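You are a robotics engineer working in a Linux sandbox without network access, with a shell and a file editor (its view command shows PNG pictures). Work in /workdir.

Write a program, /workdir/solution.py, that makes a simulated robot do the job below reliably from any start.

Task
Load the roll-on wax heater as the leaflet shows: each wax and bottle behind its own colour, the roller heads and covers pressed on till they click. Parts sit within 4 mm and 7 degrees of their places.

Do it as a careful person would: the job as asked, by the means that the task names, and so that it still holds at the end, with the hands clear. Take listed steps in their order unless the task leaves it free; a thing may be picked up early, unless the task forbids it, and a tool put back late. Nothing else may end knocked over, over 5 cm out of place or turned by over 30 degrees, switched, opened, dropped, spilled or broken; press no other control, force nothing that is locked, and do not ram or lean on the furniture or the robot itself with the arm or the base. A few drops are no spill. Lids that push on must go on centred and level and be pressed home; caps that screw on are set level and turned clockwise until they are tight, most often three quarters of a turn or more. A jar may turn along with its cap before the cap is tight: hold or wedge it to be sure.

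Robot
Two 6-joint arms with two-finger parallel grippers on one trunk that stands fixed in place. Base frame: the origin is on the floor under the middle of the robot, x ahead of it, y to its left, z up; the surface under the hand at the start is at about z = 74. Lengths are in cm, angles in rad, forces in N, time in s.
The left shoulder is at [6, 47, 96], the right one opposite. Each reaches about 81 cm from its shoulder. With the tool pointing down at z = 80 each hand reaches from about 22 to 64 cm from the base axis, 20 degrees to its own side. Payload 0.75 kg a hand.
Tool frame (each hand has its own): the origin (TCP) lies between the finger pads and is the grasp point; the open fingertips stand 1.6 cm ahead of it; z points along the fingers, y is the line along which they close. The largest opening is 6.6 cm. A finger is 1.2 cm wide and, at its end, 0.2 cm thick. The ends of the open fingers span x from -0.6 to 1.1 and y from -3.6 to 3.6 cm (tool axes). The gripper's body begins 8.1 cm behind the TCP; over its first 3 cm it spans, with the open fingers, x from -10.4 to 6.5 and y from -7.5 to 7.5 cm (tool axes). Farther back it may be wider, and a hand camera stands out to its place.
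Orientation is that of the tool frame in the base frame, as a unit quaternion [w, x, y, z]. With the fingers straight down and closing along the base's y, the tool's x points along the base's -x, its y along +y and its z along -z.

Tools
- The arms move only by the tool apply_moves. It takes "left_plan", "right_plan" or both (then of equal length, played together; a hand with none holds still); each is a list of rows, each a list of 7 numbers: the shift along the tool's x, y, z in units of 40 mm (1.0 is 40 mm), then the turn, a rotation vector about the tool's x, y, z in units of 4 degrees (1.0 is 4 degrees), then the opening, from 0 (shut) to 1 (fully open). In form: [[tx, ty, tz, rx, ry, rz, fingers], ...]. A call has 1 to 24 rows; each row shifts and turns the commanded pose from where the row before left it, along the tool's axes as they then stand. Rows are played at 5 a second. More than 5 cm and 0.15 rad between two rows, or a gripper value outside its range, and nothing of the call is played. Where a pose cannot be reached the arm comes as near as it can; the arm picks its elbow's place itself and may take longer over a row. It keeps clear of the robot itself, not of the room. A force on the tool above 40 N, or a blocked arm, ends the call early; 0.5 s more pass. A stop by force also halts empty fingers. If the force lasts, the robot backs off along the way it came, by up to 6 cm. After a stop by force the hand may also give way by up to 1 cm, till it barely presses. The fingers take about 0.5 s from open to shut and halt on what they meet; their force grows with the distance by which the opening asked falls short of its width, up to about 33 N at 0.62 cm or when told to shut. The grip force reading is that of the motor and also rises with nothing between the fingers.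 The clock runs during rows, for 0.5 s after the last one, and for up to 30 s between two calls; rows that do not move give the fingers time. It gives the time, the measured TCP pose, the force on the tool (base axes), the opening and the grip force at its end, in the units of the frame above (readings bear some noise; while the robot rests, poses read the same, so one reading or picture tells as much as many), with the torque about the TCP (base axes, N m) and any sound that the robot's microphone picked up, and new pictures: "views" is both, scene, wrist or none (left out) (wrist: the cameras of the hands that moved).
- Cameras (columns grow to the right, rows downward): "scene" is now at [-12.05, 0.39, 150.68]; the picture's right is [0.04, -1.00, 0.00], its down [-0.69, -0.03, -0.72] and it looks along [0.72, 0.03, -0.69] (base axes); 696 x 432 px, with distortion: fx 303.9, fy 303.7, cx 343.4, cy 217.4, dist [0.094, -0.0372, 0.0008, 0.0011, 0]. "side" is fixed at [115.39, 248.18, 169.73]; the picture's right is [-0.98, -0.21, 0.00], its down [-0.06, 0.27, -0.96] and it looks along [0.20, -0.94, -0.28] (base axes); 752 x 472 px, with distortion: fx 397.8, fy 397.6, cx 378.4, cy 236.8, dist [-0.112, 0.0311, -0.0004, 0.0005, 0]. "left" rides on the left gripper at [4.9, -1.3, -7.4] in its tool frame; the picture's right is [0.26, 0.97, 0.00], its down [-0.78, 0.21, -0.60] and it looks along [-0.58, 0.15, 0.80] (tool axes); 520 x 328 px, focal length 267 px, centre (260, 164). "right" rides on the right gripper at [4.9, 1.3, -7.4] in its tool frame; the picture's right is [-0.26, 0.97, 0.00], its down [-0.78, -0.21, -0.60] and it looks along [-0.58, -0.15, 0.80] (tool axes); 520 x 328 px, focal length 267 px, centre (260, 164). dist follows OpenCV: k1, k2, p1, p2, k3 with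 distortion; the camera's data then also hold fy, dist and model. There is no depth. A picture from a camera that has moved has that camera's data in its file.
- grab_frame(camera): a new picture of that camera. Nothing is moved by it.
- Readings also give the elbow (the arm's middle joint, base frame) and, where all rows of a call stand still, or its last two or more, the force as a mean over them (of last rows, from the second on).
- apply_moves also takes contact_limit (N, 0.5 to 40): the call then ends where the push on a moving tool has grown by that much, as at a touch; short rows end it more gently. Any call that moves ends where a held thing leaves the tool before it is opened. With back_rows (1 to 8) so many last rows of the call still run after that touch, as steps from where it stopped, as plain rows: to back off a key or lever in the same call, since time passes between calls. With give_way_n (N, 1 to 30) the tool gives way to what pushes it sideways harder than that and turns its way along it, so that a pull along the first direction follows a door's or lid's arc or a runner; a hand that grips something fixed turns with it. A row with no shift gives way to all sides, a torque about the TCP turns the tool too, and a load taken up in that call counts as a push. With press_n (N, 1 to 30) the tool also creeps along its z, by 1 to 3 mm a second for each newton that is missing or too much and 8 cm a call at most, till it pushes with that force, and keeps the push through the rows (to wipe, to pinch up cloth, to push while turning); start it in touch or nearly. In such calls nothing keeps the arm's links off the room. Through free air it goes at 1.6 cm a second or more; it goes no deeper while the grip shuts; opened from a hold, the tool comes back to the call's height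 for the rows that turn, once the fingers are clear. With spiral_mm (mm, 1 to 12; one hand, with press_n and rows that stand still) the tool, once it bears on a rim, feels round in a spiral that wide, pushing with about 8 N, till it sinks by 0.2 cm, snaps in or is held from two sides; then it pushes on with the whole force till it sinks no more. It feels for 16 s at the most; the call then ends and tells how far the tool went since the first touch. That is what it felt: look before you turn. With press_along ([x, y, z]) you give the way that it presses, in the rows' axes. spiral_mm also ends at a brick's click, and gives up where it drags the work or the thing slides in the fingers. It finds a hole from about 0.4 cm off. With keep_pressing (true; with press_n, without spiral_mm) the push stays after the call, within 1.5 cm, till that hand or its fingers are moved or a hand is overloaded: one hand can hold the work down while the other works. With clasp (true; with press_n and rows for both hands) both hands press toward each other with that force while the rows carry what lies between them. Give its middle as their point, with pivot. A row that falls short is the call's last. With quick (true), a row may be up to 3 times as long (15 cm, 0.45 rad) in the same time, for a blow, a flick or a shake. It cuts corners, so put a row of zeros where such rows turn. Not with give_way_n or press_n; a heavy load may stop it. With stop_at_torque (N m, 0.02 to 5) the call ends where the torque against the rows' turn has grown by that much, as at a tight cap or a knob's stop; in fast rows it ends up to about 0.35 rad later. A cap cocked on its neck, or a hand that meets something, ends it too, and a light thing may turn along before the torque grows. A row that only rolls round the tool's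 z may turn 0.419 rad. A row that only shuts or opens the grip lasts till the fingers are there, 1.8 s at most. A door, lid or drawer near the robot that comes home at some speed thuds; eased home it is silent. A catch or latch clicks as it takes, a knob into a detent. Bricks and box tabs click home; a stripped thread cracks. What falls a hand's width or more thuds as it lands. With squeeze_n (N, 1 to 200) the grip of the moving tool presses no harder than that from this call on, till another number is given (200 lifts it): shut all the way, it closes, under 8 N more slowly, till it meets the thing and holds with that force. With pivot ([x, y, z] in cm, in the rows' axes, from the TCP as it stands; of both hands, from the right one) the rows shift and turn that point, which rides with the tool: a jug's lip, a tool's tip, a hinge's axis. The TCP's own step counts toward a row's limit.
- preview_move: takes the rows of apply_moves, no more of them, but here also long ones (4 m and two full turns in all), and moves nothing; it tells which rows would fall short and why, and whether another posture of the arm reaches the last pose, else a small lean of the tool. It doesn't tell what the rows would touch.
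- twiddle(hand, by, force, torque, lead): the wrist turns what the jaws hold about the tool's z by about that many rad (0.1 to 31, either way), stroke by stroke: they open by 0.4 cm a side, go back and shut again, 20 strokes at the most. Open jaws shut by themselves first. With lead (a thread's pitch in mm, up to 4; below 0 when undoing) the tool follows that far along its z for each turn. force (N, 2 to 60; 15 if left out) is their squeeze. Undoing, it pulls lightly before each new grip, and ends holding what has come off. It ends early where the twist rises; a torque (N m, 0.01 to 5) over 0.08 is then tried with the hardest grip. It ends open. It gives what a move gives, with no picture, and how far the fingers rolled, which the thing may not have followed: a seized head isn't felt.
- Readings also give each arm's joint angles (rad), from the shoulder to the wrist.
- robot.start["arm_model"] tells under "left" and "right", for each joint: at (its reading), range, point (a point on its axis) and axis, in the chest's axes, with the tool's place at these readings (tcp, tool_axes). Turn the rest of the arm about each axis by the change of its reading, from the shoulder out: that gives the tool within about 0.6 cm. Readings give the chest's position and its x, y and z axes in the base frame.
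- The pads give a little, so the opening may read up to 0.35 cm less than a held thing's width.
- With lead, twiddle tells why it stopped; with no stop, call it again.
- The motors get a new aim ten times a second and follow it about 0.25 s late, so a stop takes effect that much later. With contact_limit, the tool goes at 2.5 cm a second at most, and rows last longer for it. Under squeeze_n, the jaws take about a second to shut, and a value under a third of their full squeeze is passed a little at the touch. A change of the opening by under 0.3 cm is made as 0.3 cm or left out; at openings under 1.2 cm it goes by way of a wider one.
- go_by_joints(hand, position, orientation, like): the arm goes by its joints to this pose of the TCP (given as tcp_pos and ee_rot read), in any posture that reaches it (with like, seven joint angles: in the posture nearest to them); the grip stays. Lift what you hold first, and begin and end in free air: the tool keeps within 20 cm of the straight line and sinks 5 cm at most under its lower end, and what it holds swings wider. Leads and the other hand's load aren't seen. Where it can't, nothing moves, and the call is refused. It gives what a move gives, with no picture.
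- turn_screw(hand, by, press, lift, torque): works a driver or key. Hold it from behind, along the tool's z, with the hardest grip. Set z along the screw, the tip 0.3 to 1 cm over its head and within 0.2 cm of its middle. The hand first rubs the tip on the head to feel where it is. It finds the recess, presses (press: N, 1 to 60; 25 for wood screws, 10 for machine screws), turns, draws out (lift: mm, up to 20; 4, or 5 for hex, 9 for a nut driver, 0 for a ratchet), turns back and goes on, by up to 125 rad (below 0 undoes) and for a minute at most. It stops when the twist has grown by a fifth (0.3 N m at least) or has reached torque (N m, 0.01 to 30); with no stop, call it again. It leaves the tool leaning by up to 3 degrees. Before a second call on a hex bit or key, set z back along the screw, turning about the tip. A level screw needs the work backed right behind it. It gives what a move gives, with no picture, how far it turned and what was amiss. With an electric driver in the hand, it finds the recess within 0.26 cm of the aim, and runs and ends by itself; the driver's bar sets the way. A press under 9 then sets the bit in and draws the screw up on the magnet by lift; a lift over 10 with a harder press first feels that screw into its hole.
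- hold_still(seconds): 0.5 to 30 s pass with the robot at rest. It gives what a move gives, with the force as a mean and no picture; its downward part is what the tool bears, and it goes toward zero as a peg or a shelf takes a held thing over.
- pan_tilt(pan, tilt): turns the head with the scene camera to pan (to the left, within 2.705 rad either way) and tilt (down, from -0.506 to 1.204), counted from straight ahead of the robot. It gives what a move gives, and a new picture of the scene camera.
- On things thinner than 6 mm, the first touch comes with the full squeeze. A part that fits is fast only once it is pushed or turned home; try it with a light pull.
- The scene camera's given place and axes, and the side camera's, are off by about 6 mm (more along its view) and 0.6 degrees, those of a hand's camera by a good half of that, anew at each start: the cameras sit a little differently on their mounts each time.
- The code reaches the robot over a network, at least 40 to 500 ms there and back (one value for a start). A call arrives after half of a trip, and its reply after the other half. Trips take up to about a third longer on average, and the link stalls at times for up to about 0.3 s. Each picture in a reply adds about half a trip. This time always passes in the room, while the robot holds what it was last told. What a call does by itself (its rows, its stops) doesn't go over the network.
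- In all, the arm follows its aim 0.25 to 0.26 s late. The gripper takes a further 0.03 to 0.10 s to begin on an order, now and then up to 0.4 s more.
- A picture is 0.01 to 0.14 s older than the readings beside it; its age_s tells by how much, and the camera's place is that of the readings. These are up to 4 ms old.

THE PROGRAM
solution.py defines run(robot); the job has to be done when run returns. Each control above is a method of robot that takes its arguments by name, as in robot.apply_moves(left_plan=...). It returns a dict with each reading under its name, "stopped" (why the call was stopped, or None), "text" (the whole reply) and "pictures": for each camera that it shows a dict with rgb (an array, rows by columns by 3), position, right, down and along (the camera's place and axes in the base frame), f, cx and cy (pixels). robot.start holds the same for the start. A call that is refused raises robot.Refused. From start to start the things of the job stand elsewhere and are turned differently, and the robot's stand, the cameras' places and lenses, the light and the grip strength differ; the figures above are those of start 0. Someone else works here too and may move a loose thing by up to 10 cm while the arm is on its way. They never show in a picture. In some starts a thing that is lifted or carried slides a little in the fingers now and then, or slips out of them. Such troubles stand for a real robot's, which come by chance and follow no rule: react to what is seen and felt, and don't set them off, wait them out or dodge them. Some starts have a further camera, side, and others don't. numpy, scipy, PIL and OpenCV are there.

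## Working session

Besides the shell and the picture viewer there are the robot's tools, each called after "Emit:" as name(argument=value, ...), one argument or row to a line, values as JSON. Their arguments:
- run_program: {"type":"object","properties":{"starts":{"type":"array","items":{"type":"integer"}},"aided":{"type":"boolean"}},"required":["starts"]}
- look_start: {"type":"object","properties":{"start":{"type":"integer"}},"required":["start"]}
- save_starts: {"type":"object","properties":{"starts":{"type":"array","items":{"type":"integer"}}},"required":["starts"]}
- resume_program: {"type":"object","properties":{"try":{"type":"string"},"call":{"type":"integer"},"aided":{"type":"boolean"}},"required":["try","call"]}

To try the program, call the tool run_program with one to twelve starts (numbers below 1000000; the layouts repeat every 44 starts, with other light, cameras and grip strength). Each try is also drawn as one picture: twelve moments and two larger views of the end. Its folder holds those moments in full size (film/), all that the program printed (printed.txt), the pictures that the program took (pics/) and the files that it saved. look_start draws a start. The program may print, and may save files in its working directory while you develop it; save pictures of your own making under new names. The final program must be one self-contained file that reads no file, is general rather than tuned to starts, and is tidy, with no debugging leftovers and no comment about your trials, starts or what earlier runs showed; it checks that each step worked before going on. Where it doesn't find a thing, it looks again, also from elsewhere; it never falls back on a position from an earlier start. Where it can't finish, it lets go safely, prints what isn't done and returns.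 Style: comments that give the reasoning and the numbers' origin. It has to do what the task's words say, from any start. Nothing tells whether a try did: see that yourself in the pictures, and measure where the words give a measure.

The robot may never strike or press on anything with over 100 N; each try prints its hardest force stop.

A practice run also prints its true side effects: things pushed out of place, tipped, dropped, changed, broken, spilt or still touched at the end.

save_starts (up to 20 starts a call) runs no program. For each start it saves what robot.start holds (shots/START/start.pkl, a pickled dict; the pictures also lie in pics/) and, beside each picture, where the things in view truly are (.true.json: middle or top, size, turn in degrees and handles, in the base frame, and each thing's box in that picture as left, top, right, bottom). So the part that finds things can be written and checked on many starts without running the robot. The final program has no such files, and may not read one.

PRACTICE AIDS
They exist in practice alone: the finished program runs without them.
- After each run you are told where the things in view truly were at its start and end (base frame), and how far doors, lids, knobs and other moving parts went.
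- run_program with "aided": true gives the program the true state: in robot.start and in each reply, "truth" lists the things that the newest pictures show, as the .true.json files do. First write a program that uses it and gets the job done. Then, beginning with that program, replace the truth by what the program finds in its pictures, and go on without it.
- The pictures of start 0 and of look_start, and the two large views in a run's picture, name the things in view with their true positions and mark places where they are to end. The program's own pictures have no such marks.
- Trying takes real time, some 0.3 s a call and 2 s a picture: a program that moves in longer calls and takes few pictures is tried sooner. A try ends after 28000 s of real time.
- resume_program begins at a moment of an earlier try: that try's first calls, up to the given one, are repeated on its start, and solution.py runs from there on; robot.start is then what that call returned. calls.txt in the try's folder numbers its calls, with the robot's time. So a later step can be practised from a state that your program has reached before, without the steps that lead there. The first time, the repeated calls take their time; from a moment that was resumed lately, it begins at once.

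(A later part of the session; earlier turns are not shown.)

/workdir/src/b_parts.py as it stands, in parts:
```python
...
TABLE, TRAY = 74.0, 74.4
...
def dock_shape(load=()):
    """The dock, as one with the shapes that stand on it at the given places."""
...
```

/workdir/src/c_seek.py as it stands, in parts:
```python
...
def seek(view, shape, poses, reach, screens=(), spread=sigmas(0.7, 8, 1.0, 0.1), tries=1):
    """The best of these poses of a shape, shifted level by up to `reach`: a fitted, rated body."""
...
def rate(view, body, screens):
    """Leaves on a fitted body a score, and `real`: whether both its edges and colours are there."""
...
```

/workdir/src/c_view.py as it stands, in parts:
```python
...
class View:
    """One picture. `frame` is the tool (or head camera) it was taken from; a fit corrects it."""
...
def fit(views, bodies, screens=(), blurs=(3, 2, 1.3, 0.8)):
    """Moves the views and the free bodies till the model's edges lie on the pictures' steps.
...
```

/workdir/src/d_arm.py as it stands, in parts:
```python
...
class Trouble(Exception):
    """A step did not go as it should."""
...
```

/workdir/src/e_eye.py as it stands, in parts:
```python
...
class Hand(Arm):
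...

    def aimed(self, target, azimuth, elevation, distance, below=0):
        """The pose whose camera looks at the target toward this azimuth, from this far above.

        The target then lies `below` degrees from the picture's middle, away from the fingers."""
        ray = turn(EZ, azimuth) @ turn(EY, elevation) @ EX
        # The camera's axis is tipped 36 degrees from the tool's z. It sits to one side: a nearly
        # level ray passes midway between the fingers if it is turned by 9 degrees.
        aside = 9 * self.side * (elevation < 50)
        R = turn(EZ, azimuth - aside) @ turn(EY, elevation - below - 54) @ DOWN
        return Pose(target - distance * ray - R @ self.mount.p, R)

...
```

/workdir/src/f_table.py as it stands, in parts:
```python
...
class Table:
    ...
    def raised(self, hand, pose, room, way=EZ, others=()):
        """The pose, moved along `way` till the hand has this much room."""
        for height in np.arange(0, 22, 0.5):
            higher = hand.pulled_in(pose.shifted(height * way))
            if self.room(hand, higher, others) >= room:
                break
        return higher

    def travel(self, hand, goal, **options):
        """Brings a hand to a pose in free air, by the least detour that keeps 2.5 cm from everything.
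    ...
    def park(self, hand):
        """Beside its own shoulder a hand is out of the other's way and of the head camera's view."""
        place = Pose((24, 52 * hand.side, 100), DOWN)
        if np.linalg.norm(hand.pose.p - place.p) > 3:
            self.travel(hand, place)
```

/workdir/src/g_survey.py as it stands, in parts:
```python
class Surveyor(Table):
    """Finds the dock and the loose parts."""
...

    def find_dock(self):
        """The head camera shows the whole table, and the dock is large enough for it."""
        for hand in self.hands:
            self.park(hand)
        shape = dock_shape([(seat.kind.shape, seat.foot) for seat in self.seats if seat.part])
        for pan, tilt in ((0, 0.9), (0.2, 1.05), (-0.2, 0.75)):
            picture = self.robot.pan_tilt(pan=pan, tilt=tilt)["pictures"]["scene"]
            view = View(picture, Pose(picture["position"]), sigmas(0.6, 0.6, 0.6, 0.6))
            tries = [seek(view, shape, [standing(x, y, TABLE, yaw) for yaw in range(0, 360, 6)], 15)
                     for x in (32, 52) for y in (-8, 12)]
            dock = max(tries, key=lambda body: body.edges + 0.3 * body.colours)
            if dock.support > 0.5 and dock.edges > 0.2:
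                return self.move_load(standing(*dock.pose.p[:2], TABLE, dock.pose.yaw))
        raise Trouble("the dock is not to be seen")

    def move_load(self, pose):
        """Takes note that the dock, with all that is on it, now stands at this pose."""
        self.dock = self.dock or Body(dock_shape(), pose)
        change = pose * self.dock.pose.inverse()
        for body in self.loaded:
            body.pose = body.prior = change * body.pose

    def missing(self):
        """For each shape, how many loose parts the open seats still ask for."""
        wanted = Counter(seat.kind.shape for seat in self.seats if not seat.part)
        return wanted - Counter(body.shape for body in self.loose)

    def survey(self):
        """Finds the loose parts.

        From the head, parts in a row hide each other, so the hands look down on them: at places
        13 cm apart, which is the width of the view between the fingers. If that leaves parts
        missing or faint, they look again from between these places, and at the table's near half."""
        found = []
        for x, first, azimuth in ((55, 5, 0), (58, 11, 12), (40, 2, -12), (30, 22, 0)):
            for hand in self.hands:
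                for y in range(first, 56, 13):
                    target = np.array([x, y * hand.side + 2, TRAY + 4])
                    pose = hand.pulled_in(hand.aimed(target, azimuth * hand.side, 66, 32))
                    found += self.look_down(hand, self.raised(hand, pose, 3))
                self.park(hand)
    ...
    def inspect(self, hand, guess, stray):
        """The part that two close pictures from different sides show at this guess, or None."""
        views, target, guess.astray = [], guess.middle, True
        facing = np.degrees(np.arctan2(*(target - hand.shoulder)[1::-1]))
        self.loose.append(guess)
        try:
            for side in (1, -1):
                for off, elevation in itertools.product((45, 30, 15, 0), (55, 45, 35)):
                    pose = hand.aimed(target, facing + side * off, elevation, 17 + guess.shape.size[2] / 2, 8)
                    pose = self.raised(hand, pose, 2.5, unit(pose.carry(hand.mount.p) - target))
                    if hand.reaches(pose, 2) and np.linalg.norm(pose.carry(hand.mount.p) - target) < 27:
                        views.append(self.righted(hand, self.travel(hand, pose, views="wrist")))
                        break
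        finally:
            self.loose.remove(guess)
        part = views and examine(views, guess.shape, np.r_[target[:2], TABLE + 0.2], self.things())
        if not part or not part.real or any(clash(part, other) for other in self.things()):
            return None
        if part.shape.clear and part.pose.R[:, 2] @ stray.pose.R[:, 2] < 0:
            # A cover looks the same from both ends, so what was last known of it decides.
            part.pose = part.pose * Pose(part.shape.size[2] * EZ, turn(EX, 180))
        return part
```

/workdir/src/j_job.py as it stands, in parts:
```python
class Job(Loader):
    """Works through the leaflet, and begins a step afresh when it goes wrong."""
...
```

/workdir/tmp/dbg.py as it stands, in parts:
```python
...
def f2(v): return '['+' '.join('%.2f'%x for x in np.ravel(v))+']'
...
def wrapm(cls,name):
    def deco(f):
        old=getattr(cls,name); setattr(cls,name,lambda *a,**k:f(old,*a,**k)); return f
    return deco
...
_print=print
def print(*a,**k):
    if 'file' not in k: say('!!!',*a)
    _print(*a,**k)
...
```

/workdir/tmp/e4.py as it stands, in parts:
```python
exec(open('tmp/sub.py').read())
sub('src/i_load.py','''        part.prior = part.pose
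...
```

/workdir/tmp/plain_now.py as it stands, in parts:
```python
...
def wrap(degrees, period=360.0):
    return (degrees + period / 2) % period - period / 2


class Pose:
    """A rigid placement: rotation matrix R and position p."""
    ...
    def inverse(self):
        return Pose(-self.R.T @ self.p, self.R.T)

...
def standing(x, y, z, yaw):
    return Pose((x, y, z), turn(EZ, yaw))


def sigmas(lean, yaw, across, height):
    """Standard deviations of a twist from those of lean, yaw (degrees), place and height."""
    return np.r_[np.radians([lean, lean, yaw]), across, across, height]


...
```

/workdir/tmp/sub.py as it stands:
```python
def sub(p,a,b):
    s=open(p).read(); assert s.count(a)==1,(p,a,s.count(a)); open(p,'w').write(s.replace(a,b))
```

```bash
cd /workdir && cat src/i_load.py; cat tmp/dbg.py; cat tmp/spy.py; cat tmp/rp.py
```

```text
class Loader(Taker):
    """Puts the parts in their seats. One hand works; the other watches it from the side."""

    def posts(self, watcher, target, obstacles):
        """Poses for the watching hand on either side of the row, 90 degrees apart as seen from the target."""
        posts, labels = [], self.dock.pose.carry([(0, -4.6, PLATE)])
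        for side in (1, -1):
            options = []
            for off, elevation, distance, below in itertools.product(
                    (45, 35, 55, 25), (14, 20, 28, 36, 46), (24, 28, 32), (16, 8, 22)):
                # The dock sets the picture right, so it is to lie in the half that the fingers leave free.
                over = np.degrees((target[2] - TABLE - RIM - 1) / distance) * np.cos(np.radians(elevation))
                pose = watcher.aimed(target, -watcher.side * (90 + side * off), elevation, distance, below - over)
                if watcher.reaches(pose, 6) and in_sight(pose.carry(watcher.mount.p), labels, None, [self.PLINTH]).all():
                    options.append((abs(off - 45) + abs(elevation - 26) + 3 * distance + 1.5 * abs(below - 16), pose))
            for _, pose in sorted(options, key=lambda o: o[0]):
                if self.room(watcher, pose, obstacles) > 2.8:
                    posts.append(pose)
                    break
        if not posts:
            raise Trouble("there is no place to watch from")
        return sorted(posts, key=lambda pose: np.linalg.norm(pose.p - watcher.pose.p))

    def take_post(self, seat):
        watcher = self.other(seat.hand)
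        watcher.fingers = 1
        if np.linalg.norm(watcher.pose.p - seat.posts[0].p) > 3:
            self.travel(watcher, seat.posts[0])
        return watcher

    def watch(self, watcher, reply=None):
        """The watching hand's picture, set right by the dock and its load."""
        view = watcher.view(reply)
        if lock(view, self.loaded, [*self.other(watcher).bodies(), *self.loose, self.PLINTH], reach=3.0) < 0.38:
            raise Trouble("the dock is not where it was")
        watcher.learn(view)
        view.watching = True
        return view

    def look(self, seat, both=True):
        """A picture of the seat from the post that the watcher stands at, or one from each post."""
        watcher = self.take_post(seat)
        views = [self.watch(watcher)]
        if both and len(seat.posts) > 1:
            seat.posts.reverse()
            # The straight way would cut in toward the working hand, so the watcher swings round.
            target = self.place_of(seat).p + (seat.kind.entry + 1) * EZ
            middle = watcher.aimed(target, -90 * watcher.side, 42, 29, 16)
            self.travel(watcher, self.raised(watcher, middle, 3, unit(middle.p - target), seat.hand.bodies()))
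            views.append(self.watch(watcher, self.travel(watcher, seat.posts[0], views="wrist")))
        return views

    def measure(self, views, part, screens):
        """Fits a part at the dock, and what is already on it, to pictures that show it."""
        screens = [*screens, *self.loose, self.PLINTH]
        others = [body for body in self.loaded if body is not part]
        guesses = [part.pose]
        for view in views:
            trial = copy.copy(view)
            trial.prior = view.frame
            lock(trial, [Body(part.shape, guesses[-1])], [*others, *screens], reach=1.5, rolls=(0, -3, 3))
            guesses.append(view.frame * trial.frame.inverse() * guesses[-1])
        if part.shape.clear:
            # Its edges are faint beside those that show through it.
            guesses += [part.pose.shifted(0.35 * s * e) for s in (-1, 1) for e in (EX, EY, EZ)]
        results = []
        for part.pose in guesses:
            trials = [copy.copy(view) for view in views]
            for trial in trials:
                if trial.watching:
                    trial.prior, trial.spread = trial.frame, sigmas(0.05, 0.05, 0.02, 0.02)
            fit(trials, [part], [*others, *screens], (3.5, 2.5, 1.6, 1.0))
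            surprise = part.pose.twist_from(part.prior) / part.spread
            results.append((merit(part) - 0.15 * surprise @ surprise, part.pose, [t.frame for t in trials]))
        _, part.pose, frames = max(results, key=lambda r: r[0])
        for view, frame in zip(views, frames):
            view.frame = frame
        fit(views, [part, *others], screens, (2, 1.3, 1.0, 0.8))
        return part.support

    def sight(self, seat, both=True):
        """Measures the held part, and so how it truly sits under the hand. Gives whether that is
        as it was thought to be, to the 2.5 mm and 2 degrees that the seats' chamfers take up.

        One picture tells little along its line of sight; there the last measurement holds."""
        hand, part = seat.hand, seat.hand.held
        views, own = self.look(seat, both or part.shape.clear), []
        self.check_grip(hand)
        part.pose = part.prior = hand.pose * hand.hold
        part.spread = sigmas(3, 3, 0.6, 0.5) if len(views) > 1 else sigmas(0.7, 0.7, 0.08, 0.08)
        if part.shape.clear:
            # The hand's own camera sees the dock through it, and its edges from near by.
            own = [hand.view()]
            if Trace(own[0], self.dock, self.loaded).weight.sum() > 40:
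                lock(own[0], self.loaded, [*self.loose, self.PLINTH], reach=1.5)
                part.pose = own[0].frame * hand.hold
        if self.measure(views + own, part, hand.bodies()[:2]) < 0.4:
            raise Trouble("the held part is not to be seen")
        for view in own:
            hand.learn(view)
        surprise = part.pose.twist_from(part.prior)
        if part.shape.clear and np.linalg.norm(surprise[:3]) < np.radians(4):
            # Faint edges give its middle well, but its turn only to 1.5 degrees: that is averaged.
            middle, part.pose = part.middle, part.prior.moved(surprise / 2)
            part.pose = part.pose.shifted(middle - part.middle)
            surprise = part.pose.twist_from(part.prior)
        hand.hold = hand.pose.inverse() * part.pose
        return np.linalg.norm(surprise[3:]) < 0.25 and np.linalg.norm(surprise[:3]) < np.radians(2)

    def press(self, hand, tool, clicks, limit):
        """Pushes down toward a pose of the tool till the part is home, or the force reads `limit`.

        Some 6 N of that reading are the joints' own friction, and the arm gives 1 cm to 10 N."""
        height, push = hand.pose.p[2] - tool.p[2], 0
        for _ in range(25):
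            aim, left = 0, limit + 3 - hand.force[2]
            if height > 0.9:
                aim, push = max(height - np.clip(left / 10, 0.4, 1.5), 0), max(hand.force[2] - 6, 0)
            else:
                push += min(left, 5)
            if hand.meets(tool.shifted(aim * EZ), push=-push * EZ, stride=0.5):
                return
            before, height = height, hand.pose.p[2] - tool.p[2]
            home = hand.clicked if clicks else height < 0.3 and before - height < 0.1
            # Going deeper than the seat allows, the fingers are sliding on the part or past it.
            if home or height < -0.5 or hand.force[2] > limit and before - height < 0.2:
                break
        hand.go(tool.shifted(height * EZ), push=-2 * EZ)

    def put(self, hand, seat):
        """Brings the held part into its seat and lets go of it."""
        kind, part = seat.kind, hand.held
        setting = self.setting(hand, seat, hand.hold, spare=2)
        if setting is None:
            raise Trouble(f"the {kind.name} cannot be brought to its seat in this grip")
        way_round = self.place_of(seat).inverse() * setting[1]

        def tool(height=0):
            return (self.place_of(seat) * way_round).shifted(height * EZ) * hand.hold.inverse()

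        first = self.raised(hand, tool(kind.over + 1), 2.5)
        seat.hand, seat.attitude, hand.clicked = hand, tool().R, False
        seat.posts = self.posts(self.other(hand), setting[1].p + (kind.entry + 1) * EZ,
                                hand.bodies(tool(), WIDEST) + hand.bodies(first))
        # A hand that has taken its part in the aisle stands where the watcher is to go, so it goes first.
        if hand.side * (hand.pose.p[1] - self.aisle) < 17:
            self.park(self.other(hand))
        else:
            self.take_post(seat)
        self.carry(hand, first)
        self.sight(seat)
        for attempt in range(4):
            # Under a load the arm sags by up to 2 cm. That is trimmed away up here, clear of all rims.
            hand.steady(hand.pulled_in(tool(first.p[2] - tool().p[2])))
            if self.enter(seat, tool, attempt > 0):
                self.press(hand, tool(), kind.clicks, 28)
                # A part that has jammed in the first 1.5 cm would tip over if it were let go.
                if kind.clicks or hand.pose.p[2] - tool().p[2] < kind.entry - 1.5:
                    break
            hand.go(hand.pulled_in(hand.pose.shifted((first.p[2] - hand.pose.p[2]) * EZ)), stride=1.0)
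            self.sight(seat)
        else:
            raise Trouble(f"the {kind.name} does not go in")
        # If it has slid in the fingers, it is higher than they tell, never lower than its seat.
        part.pose = hand.pose * hand.hold
        part.pose = part.pose.shifted(max(setting[1].p[2] - part.pose.p[2], 0) * EZ)
        hand.grip(kind.opening)
        hand.held, seat.part = None, part

    def enter(self, seat, tool, careful):
        """Lines the held part up and lowers it into the mouth of its seat. Gives whether it went in.

        `tool` gives the tool's pose for a height of the part above its seat."""
        hand, kind = seat.hand, seat.kind

        def line_up(height, both, rounds=3):
            hand.steady(tool(height))
            for left in range(rounds)[::-1]:
                if self.sight(seat, both) or not left:
                    return hand.run_up(tool(height), -EZ)
                hand.settle(tool(height), -EZ)
                both = True

        def on_rim():
            return not hand.clicked and hand.pose.p[2] - tool().p[2] > kind.entry - 0.32

        hand.go(hand.pulled_in(tool(kind.over + 1.2)), stride=1.5, contact_limit=12)
        if kind.over > kind.entry and all(
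                hand.meets(*line_up(kind.over + 0.7, True, rounds), tool(kind.entry + 1), stride=1.0, contact_limit=12)
                for rounds in (1, 2, 3)):
            # Both ends of a clear cover look alike. One that never passes the roller is shut below.
            hand.hold = hand.hold * Pose(kind.shape.size[2] * EZ, turn(EX, 180))
            raise Trouble(f"the {kind.name} is upside down")
        # A part that meets a rim instead of the opening stays behind by the 7 mm of this try.
        hand.go(*line_up(kind.entry + 0.5, careful), tool(kind.entry - 0.7), stride=0.5)
        if on_rim():
            hand.go(tool(kind.entry - 0.7), push=-4 * EZ)
        if on_rim():
            hand.feel_round()
            if on_rim():
                return False
            # The part has found the opening, so that is where it is.
            part = hand.pose * hand.hold
            hand.hold = hand.pose.inverse() * part.shifted((self.place_of(seat).p - part.p) * (1, 1, 0))
        return True

    def find_seated(self, seat):
        """Measures a part that has been let go in its seat, and gives whether it is to be seen.

        If it fits badly there it may have tipped, but a looser fit has to be clearly better."""
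        part, views, fits = seat.part, self.look(seat), []
        tipped = [part.pose * Pose(R=turn(axis, angle)) for axis in (EX, EY) for angle in (-15, 15)]
        for guess in (part.pose, part.pose, *tipped):
            part.pose = part.prior = guess
            part.spread = sigmas(8, 4, 1, 1) if fits else sigmas(1.5, 2, 0.3, 0.4)
            fits.append((self.measure(views, part, seat.hand.bodies()) - 0.1 * bool(fits), part.pose))
            if fits[-1][0] > 0.58:
                break
        support, part.pose = max(fits, key=lambda f: f[0])
        return support > 0.4

    def secure(self, seat):
        """Checks that a part sits as it should, and presses it home if it only stands proud.

        One that is askew or gone counts as loose again."""
        hand, kind, part = seat.hand, seat.kind, seat.part
        for attempt in range(4):
            hand.go(self.raised(hand, hand.pose, 2.5), stride=1.5)
            seen = self.find_seated(seat)
            place = self.place_of(seat)
            miss = part.pose.p - place.p
            askew = max(part.pose.lean, 0 if kind.shape.round else abs(wrap(part.pose.yaw - place.yaw, 180)))
            # Three quarters of the task's 4 mm and 7 degrees leave room for the error of measuring.
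            in_line = seen and np.linalg.norm(miss[:2]) < 0.3 and askew < 5.2
            if hand.clicked if kind.clicks else in_line and miss[2] < 0.25:
                pose = part.pose if in_line else place
                part.pose = part.prior = standing(*pose.p[:2], place.p[2], pose.yaw)
                part.spread, seat.done = sigmas(0.2, 0.7, 0.04, 0.03), True
                return
            if attempt == 3 or not seen or np.linalg.norm(miss[:2]) > 0.4 or askew > 9:
                break
            self.poke(seat, miss[2])
            part.pose = part.pose.shifted(-miss[2] * EZ)
        seat.part, part.astray = None, not seen
        self.loose.append(part)
        raise Trouble(f"the {kind.name} does not sit as it should")

    def poke(self, seat, height):
        """Presses on the top of a part that stands `height` above its seat.

        Fingertips 6 mm apart stand firmly on a flat top, and astride the crest of a roller."""
        hand, kind = seat.hand, seat.kind
        top = self.place_of(seat).p + kind.shape.size[2] * EZ
        corner = fingertip(seat.attitude) @ seat.attitude
        tool = Pose(top - seat.attitude @ (corner * (1, 0, 1)), seat.attitude)
        hand.fingers = 0.6 / WIDEST
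        self.travel(hand, self.raised(hand, tool.shifted(height * EZ), 2.5))
        hand.settle(tool.shifted((height + 0.8) * EZ), -EZ)
        self.press(hand, tool, kind.clicks, 33)
        hand.go(tool.shifted((height + 1.5) * EZ))
        hand.fingers = 1


import time
LOG=open('debug.txt','w')
def say(*a): print(*a,file=LOG,flush=True)
def f2(v): return '['+' '.join('%.2f'%x for x in np.ravel(v))+']'
def tw(t): return 'r'+f2(np.degrees(t[:3]))+' p'+f2(t[3:])
def truth_rel(W,part,goalp=None):
    T=W.robot.truth
    if not T: return ''
    d=[t for t in T if 'dock' in t['name']]
    c=[t for t in T if shape_of(t['name']) and np.allclose(shape_of(t['name']).size,part.shape.size)]
    if not d or not c: return ''
    t=min(c,key=lambda t:np.linalg.norm(t['centre']-part.middle)); D=standing(*d[0]['centre'][:2],TABLE,d[0]['yaw'])
    return 'true mid %s yaw %.0f tilt %.0f'%(f2(D.inverse().carry(t['centre'])),wrap(t['yaw']-d[0]['yaw'],180),t['tilt'])
def rel(W,b):
    P=W.dock.pose.inverse()*b.pose
    return 'mid %s foot %s yaw %.1f lean %.1f sup %.2f/%d'%(f2(P.carry((0,0,b.shape.size[2]/2))),f2(P.p),wrap(P.yaw,180),P.lean,b.support,b.shown)
def overlay(view,bodies,screens,sc=2):
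    im=cv2.resize((255*(view.rgb[:,:,::-1]/255.)**.8).astype('u1'),None,fx=sc,fy=sc,interpolation=cv2.INTER_CUBIC)
    for b in bodies:
        t=Trace(view,b,[*bodies,*screens])
        if not len(t): continue
        t.search(3); w=t.misfit(.7)[2]
        for p,a,k in zip(t.pixels,t.along,w):
            p=(p+.5)*sc-.5
            cv2.line(im,tuple(((p-a*1.5)*8).astype(int)),tuple(((p+a*1.5)*8).astype(int)),(0,255,255) if k>.5 else (0,0,255),1,cv2.LINE_AA,3)
    return im[::-1,::-1]
def wrapm(cls,name):
    def deco(f):
        old=getattr(cls,name); setattr(cls,name,lambda *a,**k:f(old,*a,**k)); return f
    return deco
@wrapm(Loader,'measure')
def _(old,W,views,part,screens,*a,**k):
    if SINGLE and len(views)>1:
        for v in views:
            keep=[(b,b.pose) for b in W.loaded]; b=Body(part.shape,part.pose,part.spread); b.prior=part.prior
            if part in W.loaded: continue
            old(W,[copy.copy(v)],b,screens,*a,**k); say('      single',rel(W,b))
            for x,p in keep: x.pose=p
    before=part.pose
    r=old(W,views,part,screens,*a,**k)
    say(f'   #{len(W.robot.log)} v{len(views)}',rel(W,part),truth_rel(W,part),'| chg',tw(part.pose.twist_from(before)))
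    bodies=list({id(x):x for x in [part,*W.loaded]}.values())
    cv2.imwrite('m%04d.jpg'%len(W.robot.log),np.hstack([overlay(v,bodies,screens) for v in views]))
    P=lambda p:(p.p,p.R)
    (lambda x:0)((len(W.robot.log),[(v.rgb,P(v.frame),P(v.mount),v.focal,v.centre,np.packbits(v.free)) for v in views],[(b.shape.size,b.shape.spots[:1],P(b.pose)) for b in bodies],[(b.shape.size,b.shape.blocks,P(b.pose)) for b in screens]))
    return r
@wrapm(Surveyor,'confirm')
def _(old,W,hand,reply,part):
    b=part.pose
    try: old(W,hand,reply,part)
    except Trouble: say(f'  #{len(W.robot.log)} confirm False',[(f2(x.middle),x is part) for x in W.loose if x.astray]); raise
    say(f'  #{len(W.robot.log)} confirm True',tw(part.pose.twist_from(b)),'err',f2(hand.error[0]),f2(np.degrees(rotvec(hand.error[1]))))
def near_truth(W,part):
    c=[t for t in W.robot.truth if shape_of(t['name']) and np.allclose(shape_of(t['name']).size,part.shape.size)]
    if not c: return ''
    t=min(c,key=lambda t:np.linalg.norm(t['centre']-part.middle)); return 'true %s tilt %s yaw %s'%(t['centre'],t['tilt'],t['yaw'])
@wrapm(Taker,'seize')
def _(old,W,part,grip,plan):
    t=part.pose*grip.tool
    say(f'  #{len(W.robot.log)} seize',plan.func.__name__,grip.hand.name,f2(part.middle),'lean %.0f tool tilt %.0f w %.1f/%.1f'%(part.pose.lean,180-t.lean,grip.width,grip.opening),near_truth(W,part))
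    return old(W,part,grip,plan)
@wrapm(Taker,'set_down')
def _(old,W,hand):
    part=hand.held; old(W,hand); say(f'  #{len(W.robot.log)} set down',f2(part.middle),'lean %.0f'%part.pose.lean)
@wrapm(Surveyor,'inspect')
def _(old,W,hand,guess,stray):
    n=len(W.robot.log); r=old(W,hand,guess,stray)
    say(f'  #{n}-{len(W.robot.log)} inspect',f2(guess.middle),'lean %.0f sc %.2f ->'%(guess.pose.lean,guess.score),r and f2(r.middle)+' lean %.0f sup %.2f'%(r.pose.lean,r.support),near_truth(W,r or guess)); return r
_examine=examine; KEPT=[0]
def examine(views,shape,place,screens):
    P=lambda p:(p.p,p.R); KEPT[0]+=1
    pickle.dump(([(v.rgb,P(v.frame),P(v.prior),P(v.mount),v.spread,v.focal,v.centre,v.free) for v in views],shape.size,shape.spots[:1],place,[(b.shape.size,b.shape.spots[:1],P(b.pose)) for b in screens],TRUTH()),open('ex%02d.pkl'%KEPT[0],'wb'))
    r=_examine(views,shape,place,screens)
    cv2.imwrite('ex%02d.jpg'%KEPT[0],np.hstack([cv2.resize(v.rgb[::-1,::-1,::-1],None,fx=1,fy=1) for v in views])); return r
@wrapm(Arm,'play')
def _(old,h,*a,**k):
    try: r=old(h,*a,**k)
    except Trouble as e: say(f'  #{len(h.robot.log)} TROUBLE',e,h.robot.last['text'][:300].split('time:')[0]); raise
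    extra={k:v for k,v in r.items() if 'sound' in k or 'hear' in k}
    if (VERBOSE and h.held) or extra or 'click' in r['text']: say(f'      #{len(h.robot.log)} {h.name[0]} miss',tw(h.read.twist_from(h.aim)),'F',f2(h.force),'w',h.width,extra or '')
    return r
@wrapm(Surveyor,'find_dock')
def _(old,W,*a,**k):
    old(W,*a,**k); say(f'#{len(W.robot.log)} dock',f2(W.dock.pose.p),'%.1f'%W.dock.pose.yaw,[(t['centre'],t['yaw']) for t in W.robot.truth if 'dock' in t['name']])
SINGLE=False; VERBOSE=True; SHOTS=[]
def snapshot(W):
    P=lambda p:(p.p.tolist(),p.R.tolist())
    idx=lambda b:[i for i,x in enumerate(W.seats) if x.kind.shape is b.shape][0]
    return dict(aisle=float(W.aisle),model=W.robot.start['arm_model'],dock=P(W.dock.pose),loose=[(idx(b),P(b.pose),0,float(getattr(b,'score',1))) for b in W.loose],
        seats=[(x.part and P(x.part.pose),x.done) for x in W.seats],
        hands=[(P(h.mount),1.0,[e.tolist() for e in h.error],[(q.tolist(),[x.tolist() for x in e]) for q,e in h.errors],h.lag.tolist(),P(h.command),P(h.aim)) for h in W.hands])
def restore(robot,S):
    robot.start=dict(robot.start,arm_model=S['model'],pictures=dict(left=None,right=None)); robot.last=robot.start
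    cal=Hand.calibrate; Hand.calibrate=lambda h,p:None; W=JOB(robot); Hand.calibrate=cal
    W.dock=Body(dock_shape(),Pose(*S['dock'])); W.aisle=S.get('aisle',0)
    for i,p,f,sc in S['loose']:
        b=Body(W.seats[i].kind.shape,Pose(*p),W.STANDING); b.finder=W.hands[f]; b.score=sc; W.loose.append(b)
    for x,(p,d) in zip(W.seats,S['seats']):
        if p: x.part=Body(x.kind.shape,Pose(*p),sigmas(0.2,0.7,0.04,0.03))
        x.done=d
    A=np.array
    for h,(m,ms,e,es,lag,c,a) in zip(W.hands,S['hands']):
        h.mount=Pose(*m); h.mount_support=ms; h.error=tuple(map(A,e)); h.errors=[(A(q),tuple(map(A,x))) for q,x in es]; h.lag=A(lag); h.command=Pose(*c); h.aim=Pose(*a)
    return W
STATE=None; JOB=Job
def work(robot):
    global TRUTH; TRUTH=lambda:robot.truth
    try:
        if STATE: W=restore(robot,STATE)
        else:
            W=Job(robot)
            if not W.prepare(): return
        PRE(W)
        for seat in 2*W.seats[FIRST:NSEATS]:
            if seat.done or (seat.after and not seat.after.done): continue
            say(f'#{len(robot.log)} SEAT',seat.name,'t',robot.last['time'],'cpu %.0f'%time.process_time())
            open('state_%s.txt'%seat.name.replace(' ','_'),'w').write(repr((robot.last['time'],snapshot(W))))
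            if seat.after is None or seat.after.done: W.fill(seat)
            if not seat.done and STOP: break
        W.let_go()
        for h in W.hands: W.park(h)
        _print('not done:',[x.name for x in W.seats[FIRST:NSEATS] if not x.done],'rss MB',__import__('resource').getrusage(0).ru_maxrss//1024)
    except Exception as e:
        import traceback; say(traceback.format_exc()); print(repr(e))
FIRST=0; PRE=lambda W:None
NSEATS=14; STOP=True
_print=print
def print(*a,**k):
    if 'file' not in k: say('!!!',*a)
    _print(*a,**k)
@wrapm(Surveyor,'survey')
def _(old,W):
    old(W); say(f'#{len(W.robot.log)} survey',[(f2(b.pose.p[:2]),round(float(b.score),2)) for b in W.loose],'missing',sum(W.missing().values()))



import pickle
np.set_printoptions(precision=2,suppress=True,linewidth=200)
class Spy:
    def __init__(s,robot): s.r=robot; s.start=robot.start; s.Refused=robot.Refused; s.log=[]; s.file=open('log.pkl','wb'); s.tag=''; s.last=robot.start; s.truth=robot.start.get('truth',[])
    def __getattr__(s,n):
        def f(**k):
            r=getattr(s.r,n)(**k); pickle.dump(dict(r,tag=s.tag,call=n,args=k),s.file); s.file.flush(); s.log.append(n); s.last=r if 'time' in r else s.last; s.truth=r.get('truth') or s.truth; return r
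        return f
def shape_of(name):
    if 'dock' in name: return dock_shape()
    if 'piece' in name: return piece_shape()
    if 'cartridge' in name: return cartridge_shape(name.split()[0])
    if 'roller' in name: return head_shape()
    if 'cover' in name: return cover_shape()
    if 'bottle' in name: return bottle_shape('blue' if 'clean' in name else 'purple')
def run(robot):
    robot=Spy(robot)
    work(robot)
exec(open('/workdir/tmp/dev.py').read())
def replay(run,seat):
    W,log=restored(run,seat)
    t,S=eval(open(f'/workdir/runs/{run}/state_{seat}.txt').read())
    idx=[i for i,r in enumerate(log) if r.get('time')==t]
    class Replay:
        def __init__(s): s.i=idx[-1]+1 if idx else 0; s.Refused=Exception
        def __getattr__(s,n):
            def f(**k):
                while log[s.i]['call']!=n: s.i+=1
                r=log[s.i]; s.i+=1; s.last=r; return r
            return f
    W.robot=Replay()
    for h in W.hands: h.robot=W.robot
    return W,log
oldv=Hand.view
def v(h,r=None):
    h.lastview=oldv(h,r); return h.lastview
Hand.view=v
def f2(v): return '['+' '.join('%.2f'%x for x in np.ravel(v))+']'
def tw(t): return 'r'+f2(np.degrees(t[:3]))+' p'+f2(t[3:])
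def seat_of(W,name): return [x for x in W.seats if x.name==name.replace('_',' ')][0]
```

```bash
cd /workdir && cat > tmp/t70.py <<'E'
import pickle,numpy as np,json,glob
np.set_printoptions(precision=1,suppress=True,linewidth=200)
for n in range(40):
    s=pickle.load(open(f'shots/{n}/start.pkl','rb'))
    p=s['pictures']
    m=s['arm_model']
    T=[]
    for f in glob.glob(f'shots/{n}/pics/*.true.json'):
        j=json.load(open(f)); j=j if isinstance(j,list) else j.get('things',j)
        T+= [t for t in j if 'dock' in t['name']]
    print(n,'head' if 'head pan, tilt' in s else 'NOHEAD',sorted(p),np.array(p['scene']['position']),round(p['scene']['f']),np.array(s['chest position']),np.array(m['left']['point'][1]),np.array(m['right']['point'][1]),round(p['left']['f']),p['left']['rgb'].shape[:2],T and {k:T[0][k] for k in T[0] if k in('centre','middle','yaw','turn')})
E
python3 tmp/t70.py; cat runs/033_start39/printed.txt
```

```text
0 head ['left', 'right', 'scene', 'side'] [-12.1   0.4 150.7] 304 [ 0. -0. 96.] [ 6. 47.  0.] [  6. -47.   0.] 267 (328, 520) {'centre': [50.2, -6.1, 75.7], 'yaw': 23.0}
1 head ['left', 'right', 'scene', 'side'] [-11.9   0.1 150.9] 322 [ 0.  0. 96.] [ 6. 47.  0.] [  6. -47.   0.] 267 (328, 520) {'centre': [49.6, -5.2, 75.7], 'yaw': 80.0}
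2 head ['left', 'right', 'scene', 'side'] [-12.3  -0.7 150.4] 264 [ 0.  0. 96.] [ 6. 47.  0.] [  6. -47.   0.] 267 (328, 520) {'centre': [53.3, 3.8, 75.7], 'yaw': 167.0}
3 head ['left', 'right', 'scene', 'side'] [-12.9   0.3 149.3] 283 [-0. -0. 96.] [ 6. 47.  0.] [  6. -47.   0.] 267 (328, 520) {'centre': [48.7, -1.7, 75.7], 'yaw': 113.0}
4 head ['left', 'right', 'scene', 'side'] [-12.9   1.4 149.5] 349 [ 0. -0. 96.] [ 6. 47.  0.] [  6. -47.   0.] 267 (328, 520) {'centre': [55.0, 2.8, 75.7], 'yaw': 66.0}
5 head ['left', 'right', 'scene', 'side'] [-13.8  -1.9 148.6] 265 [ 0.  0. 96.] [ 6. 47.  0.] [  6. -47.   0.] 267 (328, 520) {'centre': [53.7, -0.2, 75.7], 'yaw': -141.0}
6 head ['left', 'right', 'scene', 'side'] [-12.8  -0.8 149.6] 340 [ 0.  0. 96.] [ 6. 47.  0.] [  6. -47.   0.] 267 (328, 520) {'centre': [50.3, 3.1, 75.7], 'yaw': -102.0}
7 head ['left', 'right', 'scene', 'side'] [-12.1   1.3 150.8] 351 [ 0. -0. 96.] [ 6. 47.  0.] [  6. -47.   0.] 267 (328, 520) {'centre': [51.1, 8.6, 75.7], 'yaw': -165.0}
8 head ['left', 'right', 'scene', 'side'] [-13.7   1.2 148.6] 301 [-0. -0. 96.] [ 6. 47.  0.] [  6. -47.   0.] 267 (328, 520) {'centre': [53.2, -0.3, 75.7], 'yaw': -132.0}
9 head ['left', 'right', 'scene', 'side'] [-13.3   1.6 149.2] 275 [-0. -0. 96.] [ 6. 47.  0.] [  6. -47.   0.] 267 (328, 520) {'centre': [50.2, 3.1, 75.7], 'yaw': 155.0}
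10 head ['left', 'right', 'scene', 'side'] [-11.9   1.1 151. ] 286 [ 0. -0. 96.] [ 6. 47.  0.] [  6. -47.   0.] 267 (328, 520) {'centre': [54.3, 6.7, 75.7], 'yaw': -164.0}
11 head ['left', 'right', 'scene', 'side'] [-12.7   0.8 149.8] 353 [-0.  0. 96.] [ 6. 47.  0.] [  6. -47.   0.] 267 (328, 520) {'centre': [56.2, 6.8, 75.7], 'yaw': -30.0}
12 head ['left', 'right', 'scene', 'side'] [-12.2  -1.9 150.8] 323 [-0. -0. 96.] [ 6. 47.  0.] [  6. -47.   0.] 267 (328, 520) {'centre': [51.3, -7.0, 75.7], 'yaw': -21.0}
13 head ['left', 'right', 'scene', 'side'] [-12.2  -1.1 150.6] 296 [ 0. -0. 96.] [ 6. 47.  0.] [  6. -47.   0.] 267 (328, 520) {'centre': [53.7, -0.2, 75.7], 'yaw': -105.0}
14 head ['left', 'right', 'scene', 'side'] [-13.    2.7 149.9] 289 [-0.  0. 96.] [ 6. 47.  0.] [  6. -47.   0.] 267 (328, 520) {'centre': [54.3, 14.2, 75.7], 'yaw': -99.0}
15 head ['left', 'right', 'scene', 'side'] [-12.3   0.6 150.2] 265 [-0.  0. 96.] [ 6. 47.  0.] [  6. -47.   0.] 267 (328, 520) {'centre': [51.3, 4.1, 75.7], 'yaw': 46.0}
16 head ['left', 'right', 'scene', 'side'] [-13.5   1.3 148.8] 286 [-0. -0. 96.] [ 6. 47.  0.] [  6. -47.   0.] 267 (328, 520) {'centre': [53.8, 3.7, 75.7], 'yaw': -62.0}
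17 head ['left', 'right', 'scene', 'side'] [-13.1  -1.  149.2] 267 [ 0. -0. 96.] [ 6. 47.  0.] [  6. -47.   0.] 267 (328, 520) {'centre': [53.4, 1.9, 75.7], 'yaw': -148.0}
18 head ['left', 'right', 'scene', 'side'] [-12.6   1.8 150.1] 285 [-0.  0. 96.] [ 6. 47.  0.] [  6. -47.   0.] 267 (328, 520) {'centre': [54.0, 0.9, 75.7], 'yaw': 143.0}
19 head ['left', 'right', 'scene', 'side'] [-13.5  -1.5 148.9] 321 [-0.  0. 96.] [ 6. 47.  0.] [  6. -47.   0.] 267 (328, 520) {'centre': [50.2, -5.4, 75.7], 'yaw': 128.0}
20 head ['left', 'right', 'scene', 'side'] [-13.5  -1.7 148.9] 341 [ 0. -0. 96.] [ 6. 47.  0.] [  6. -47.   0.] 267 (328, 520) {'centre': [51.5, -7.5, 75.7], 'yaw': 160.0}
21 head ['left', 'right', 'scene', 'side'] [-12.2  -0.3 150.4] 296 [ 0. -0. 96.] [ 6. 47.  0.] [  6. -47.   0.] 267 (328, 520) {'centre': [50.5, 4.4, 75.7], 'yaw': 74.0}
22 head ['left', 'right', 'scene', 'side'] [-13.7   0.  148.5] 290 [ 0. -0. 96.] [ 6. 47.  0.] [  6. -47.   0.] 267 (328, 520) {'centre': [50.1, 3.7, 75.7], 'yaw': 130.0}
23 head ['left', 'right', 'scene', 'side'] [-12.2   1.1 150.6] 273 [ 0. -0. 96.] [ 6. 47.  0.] [  6. -47.   0.] 267 (328, 520) {'centre': [49.2, 3.7, 75.7], 'yaw': 27.0}
24 head ['left', 'right', 'scene', 'side'] [-11.7   0.5 151.4] 268 [ 0.  0. 96.] [ 6. 47.  0.] [  6. -47.   0.] 267 (328, 520) {'centre': [50.5, -6.4, 75.7], 'yaw': -93.0}
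25 head ['left', 'right', 'scene', 'side'] [-11.7  -0.1 151.3] 337 [-0.  0. 96.] [ 6. 47.  0.] [  6. -47.   0.] 267 (328, 520) {'centre': [54.7, 3.6, 75.7], 'yaw': 164.0}
26 head ['left', 'right', 'scene', 'side'] [-12.1   2.4 151.2] 336 [-0. -0. 96.] [ 6. 47.  0.] [  6. -47.   0.] 267 (328, 520) {'centre': [52.3, 14.0, 75.7], 'yaw': -71.0}
27 head ['left', 'right', 'scene', 'side'] [-13.5   0.7 148.8] 353 [ 0. -0. 96.] [ 6. 47.  0.] [  6. -47.   0.] 267 (328, 520) {'centre': [53.7, 2.2, 75.7], 'yaw': -54.0}
28 head ['left', 'right', 'scene', 'side'] [-13.2   0.9 149.1] 264 [-0.  0. 96.] [ 6. 47.  0.] [  6. -47.   0.] 267 (328, 520) {'centre': [53.2, -3.7, 75.7], 'yaw': 139.0}
29 head ['left', 'right', 'scene', 'side'] [-12.3  -0.2 150.2] 340 [ 0.  0. 96.] [ 6. 47.  0.] [  6. -47.   0.] 267 (328, 520) {'centre': [49.1, 3.4, 75.7], 'yaw': 142.0}
30 head ['left', 'right', 'scene', 'side'] [-12.2   1.4 150.5] 293 [ 0. -0. 96.] [ 6. 47.  0.] [  6. -47.   0.] 267 (328, 520) {'centre': [53.3, 0.8, 75.7], 'yaw': -140.0}
31 head ['left', 'right', 'scene', 'side'] [-11.5  -0.8 151.9] 274 [ 0.  0. 96.] [ 6. 47.  0.] [  6. -47.   0.] 267 (328, 520) {'centre': [56.0, 3.8, 75.7], 'yaw': -85.0}
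32 head ['left', 'right', 'scene', 'side'] [-12.6   1.9 150.2] 325 [ 0. -0. 96.] [ 6. 47.  0.] [  6. -47.   0.] 267 (328, 520) {'centre': [50.4, 10.6, 75.7], 'yaw': -163.0}
33 head ['left', 'right', 'scene', 'side'] [-12.    1.2 151. ] 269 [ 0. -0. 96.] [ 6. 47.  0.] [  6. -47.   0.] 267 (328, 520) {'centre': [54.6, 4.5, 75.7], 'yaw': -90.0}
34 head ['left', 'right', 'scene', 'side'] [-12.8  -0.  149.5] 282 [-0. -0. 96.] [ 6. 47.  0.] [  6. -47.   0.] 267 (328, 520) {'centre': [51.9, 17.1, 75.7], 'yaw': -42.0}
35 head ['left', 'right', 'scene', 'side'] [-12.   -0.6 150.8] 301 [ 0. -0. 96.] [ 6. 47.  0.] [  6. -47.   0.] 267 (328, 520) {'centre': [48.8, 0.5, 75.7], 'yaw': 161.0}
36 head ['left', 'right', 'scene', 'side'] [-12.4  -1.1 150.2] 284 [ 0. -0. 96.] [ 6. 47.  0.] [  6. -47.   0.] 267 (328, 520) {'centre': [54.1, -0.2, 75.7], 'yaw': 126.0}
37 head ['left', 'right', 'scene', 'side'] [-13.3  -0.8 148.9] 283 [ 0. -0. 96.] [ 6. 47.  0.] [  6. -47.   0.] 267 (328, 520) {'centre': [50.8, 2.5, 75.7], 'yaw': -136.0}
38 head ['left', 'right', 'scene', 'side'] [-13.9   2.3 148.7] 292 [-0.  0. 96.] [ 6. 47.  0.] [  6. -47.   0.] 267 (328, 520) {'centre': [56.0, 9.9, 75.7], 'yaw': -107.0}
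39 NOHEAD ['left', 'right', 'scene', 'side'] [-38.8 253.5 172.7] 569 [ 0. -0. 96.] [ 6. 47.  0.] [  6. -47.   0.] 267 (328, 520) {'centre': [49.9, 4.6, 75.7], 'yaw': 104.0}
dock: no such method
dock: no such method
dock: no such method
```

```bash
cd /workdir && cp -r src src_bak_0720 && cat > tmp/e1.py <<'E'
exec(open('tmp/sub.py').read())
sub('src/g_survey.py','''    def find_dock(self):
        """The head camera shows the whole table, and the dock is large enough for it."""
        for hand in self.hands:
            self.park(hand)
        shape = dock_shape([(seat.kind.shape, seat.foot) for seat in self.seats if seat.part])
        for pan, tilt in ((0, 0.9), (0.2, 1.05), (-0.2, 0.75)):
            picture = self.robot.pan_tilt(pan=pan, tilt=tilt)["pictures"]["scene"]
            view = View(picture, Pose(picture["position"]), sigmas(0.6, 0.6, 0.6, 0.6))
            tries = [seek(view, shape, [standing(x, y, TABLE, yaw) for yaw in range(0, 360, 6)], 15)
                     for x in (32, 52) for y in (-8, 12)]
            dock = max(tries, key=lambda body: body.edges + 0.3 * body.colours)
            if dock.support > 0.5 and dock.edges > 0.2:
                return self.move_load(standing(*dock.pose.p[:2], TABLE, dock.pose.yaw))
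        raise Trouble("the dock is not to be seen")
''','''    def find_dock(self):
        """Finds the dock to a centimetre, wherever it stands between the trays or before them."""
        for hand in self.hands:
            self.park(hand)
        shape = dock_shape([(seat.kind.shape, seat.foot) for seat in self.seats if seat.part])
        dock = self.dock_from_head(shape) or self.dock_from_hands(shape)
        if dock is None:
            raise Trouble("the dock is not to be seen")
        self.move_load(standing(*dock.pose.p[:2], TABLE, dock.pose.yaw))

    @staticmethod
    def spot(view, shape, places):
        """The likeliest pose of the dock, at any yaw, within 15 cm of one of these places."""
        tries = [seek(view, shape, [standing(x, y, TABLE, yaw) for yaw in range(0, 360, 6)], 15) for x, y in places]
        return max(tries, key=lambda body: body.edges + 0.3 * body.colours)

    def dock_from_head(self, shape):
        """The head camera shows the whole table at once. A stand without a head refuses to turn it."""
        with suppress(self.robot.Refused):
            for pan, tilt in ((0, 0.9), (0.2, 1.05), (-0.2, 0.75)):
                picture = self.robot.pan_tilt(pan=pan, tilt=tilt)["pictures"]["scene"]
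                view = View(picture, Pose(picture["position"]), sigmas(0.6, 0.6, 0.6, 0.6))
                dock = self.spot(view, shape, itertools.product((32, 52), (-8, 12)))
                if dock.support > 0.5 and dock.edges > 0.2:
                    return dock
        return None

    def dock_from_hands(self, shape):
        """From 44 cm a hand's camera shows most of the dock past the fingers.

        Its turn is known only to some degrees, but its place to millimetres: so the pictures of
        both hands are fitted together."""
        last = [self.dock.pose.p[:2]] if self.dock else []
        for place in [*last, (52, 4), (32, 0), (48, 17), (48, -12)]:
            sightings = []
            for hand in (hand for hand in self.hands if not hand.held):
                target, hand.fingers = np.r_[place, TABLE], 1
                pose = hand.aimed(target, hand.facing(target), 60, 44, 15)
                view = hand.view(self.travel(hand, self.raised(hand, pose, 3), views="wrist"))
                self.park(hand)
                dock = self.spot(view, shape, [place])
                dock.spread = sigmas(0.05, 10, 5, 0.03)
                fit([view], [dock], blurs=(5, 3.5, 2.3, 1.5, 1))
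                if rate(view, dock, ()):
                    sightings.append((view, dock))
            if sightings:
                best = max((dock for _, dock in sightings), key=merit)
                views = []
                for view, dock in sightings:
                    if np.linalg.norm(dock.corners - best.corners, axis=1).max() < 9:
                        view.frame = best.pose * dock.pose.inverse() * view.frame
                        views.append(view)
                fit(views, [best])
                return best
        return None
''')
sub('src/g_survey.py','''        facing = np.degrees(np.arctan2(*(target - hand.shoulder)[1::-1]))
''','')
sub('src/g_survey.py','hand.aimed(target, facing + side * off,','hand.aimed(target, hand.facing(target) + side * off,')
sub('src/e_eye.py','''    def aimed(self, target''','''    def facing(self, target):
        """The azimuth from the shoulder to a point."""
        return np.degrees(np.arctan2(*(target - self.shoulder)[1::-1]))

    def aimed(self, target''')
E
python3 tmp/e1.py
cat > tmp/x8.py <<'E'
def work(robot):
    W=Job(robot)
    Surveyor.dock_from_head=lambda W,s:None
    @wrapm(Surveyor,'spot')
    def _(old,W,view,shape,places):
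        t=time.process_time(); d=old(view,shape,places); _print(' spot',f2(d.pose.p[:2]),'%.1f'%d.pose.yaw,'sup %.2f/%d e %.2f c %.2f'%(d.support,d.shown,d.edges,d.colours),'%.1fs'%(time.process_time()-t)); return d
    W.find_dock()
    t=[t for t in robot.truth if 'dock' in t['name']][0]
    _print('ERR',f2(W.dock.pose.p[:2]-t['centre'][:2]),'%.1f'%wrap(W.dock.pose.yaw-t['yaw']),'calls',len(robot.log))
E
./build.sh tmp/spy.py tmp/dbg.py tmp/x8.py; cat tmp/dev.py | head -60
```

```text
import pickle,json,sys,time,glob
for f in ('a_geom','b_shapes','b_parts','c_view','c_seek','d_arm','e_eye','f_table','g_survey','h_dock','h_take','i_load','j_job','spy'): exec(open(f'/workdir/{"tmp" if f=="spy" else "src"}/{f}.py').read())
def tool(r,h):
    q=r[h+'_ee_rot']; return Pose(r[h+'_tcp_pos'],Rotation.from_quat([*q[1:],q[0]]).as_matrix())
def draw(view,bodies,sc=3,crop=None,flip=True,text='',gamma=.8,screens=()):
    im=cv2.resize((255*(view.rgb[:,:,::-1]/255.)**gamma).astype('u1'),None,fx=sc,fy=sc,interpolation=cv2.INTER_CUBIC)
    for b in bodies:
        t=Trace(view,b,[*bodies,*screens])
        if not len(t): continue
        t.search(3); w=t.misfit(.7)[2]
        for p,a,k in zip(t.pixels,t.along,w):
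            p=(p+.5)*sc-.5
            cv2.line(im,tuple(((p-a*2)*8).astype(int)),tuple(((p+a*2)*8).astype(int)),(0,255,255) if k>.5 else (0,0,255),1,cv2.LINE_AA,3)
    if flip: im=im[::-1,::-1]
    if crop: x,y,w,h=[int(c*sc) for c in crop]; im=im[y:y+h,x:x+w]
    im=np.ascontiguousarray(im); cv2.putText(im,text,(5,20),0,.6,(0,255,255),1)
    return im
def mont(ims,nc,name='/workdir/tmp/a.png'):
    H=max(i.shape[0] for i in ims);W=max(i.shape[1] for i in ims)
    ims=[cv2.copyMakeBorder(i,0,H-i.shape[0],0,W-i.shape[1],0) for i in ims]
    while len(ims)%nc: ims.append(ims[0]*0)
    cv2.imwrite(name,np.vstack([np.hstack(ims[i:i+nc]) for i in range(0,len(ims),nc)]))
def truth_of(s):
    T={}
    for f in glob.glob(f'/workdir/shots/{s}/pics/*.true.json'):
        for t in json.load(open(f))['things']: T[(t['name'],tuple(t['centre']))]=t
    return list(T.values())
class Dummy:
    def __init__(s,start): s.start=start
def sweep_views(s,run='008'):
    st=pickle.load(open(f'/workdir/shots/{s}/start.pkl','rb')); rob=Dummy(st)
    H={n:Hand(rob,n) for n in ('left','right')}
    for n,h in H.items(): h.calibrate(st['pictures'][n])
    V=[];T={}
    for r in pickle.load(open(f'/workdir/runs/{run}_start{s}/log.pkl','rb')):
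        for n in r.get('pictures',{}):
            H[n].note(r); V.append(H[n].view(r))
            for t in r.get('truth',[]): T[(t['name'],tuple(np.round(t['centre'][:2],0)))]=t
    return H,V,list(T.values())
def true_bodies(T):
    B=[]
    for t in T:
        if shape_of(t['name']):
            b=Body(shape_of(t['name']),standing(*t['centre'][:2],t['foot_top_z'][0],t['yaw'])); b.name=t['name']; B.append(b)
    return B
def restored(run,seat):
    src=open('/workdir/tmp/dbg.py').read(); a=src.index('def restore('); b=src.index('STATE=None')
    g=dict(globals(),JOB=globals().get('Job',Loader)); exec(src[a:b],g)
    t,S=eval(open(f'/workdir/runs/{run}/state_{seat}.txt').read())
    log=load_log(run)
    st=pickle.load(open('/workdir/shots/0/start.pkl','rb'))
    r=[r for r in log if r.get('time')==t][-1]
    return g['restore'](Dummy(dict(st,**{k:v for k,v in r.items() if k!='pictures'})),S),log
def load_log(run):
    f=open(f'/workdir/runs/{run}/log.pkl','rb'); L=[]
    while True:
        try: x=pickle.load(f)
        except Exception: return L
        if isinstance(x,list): return x
        L.append(x)
```

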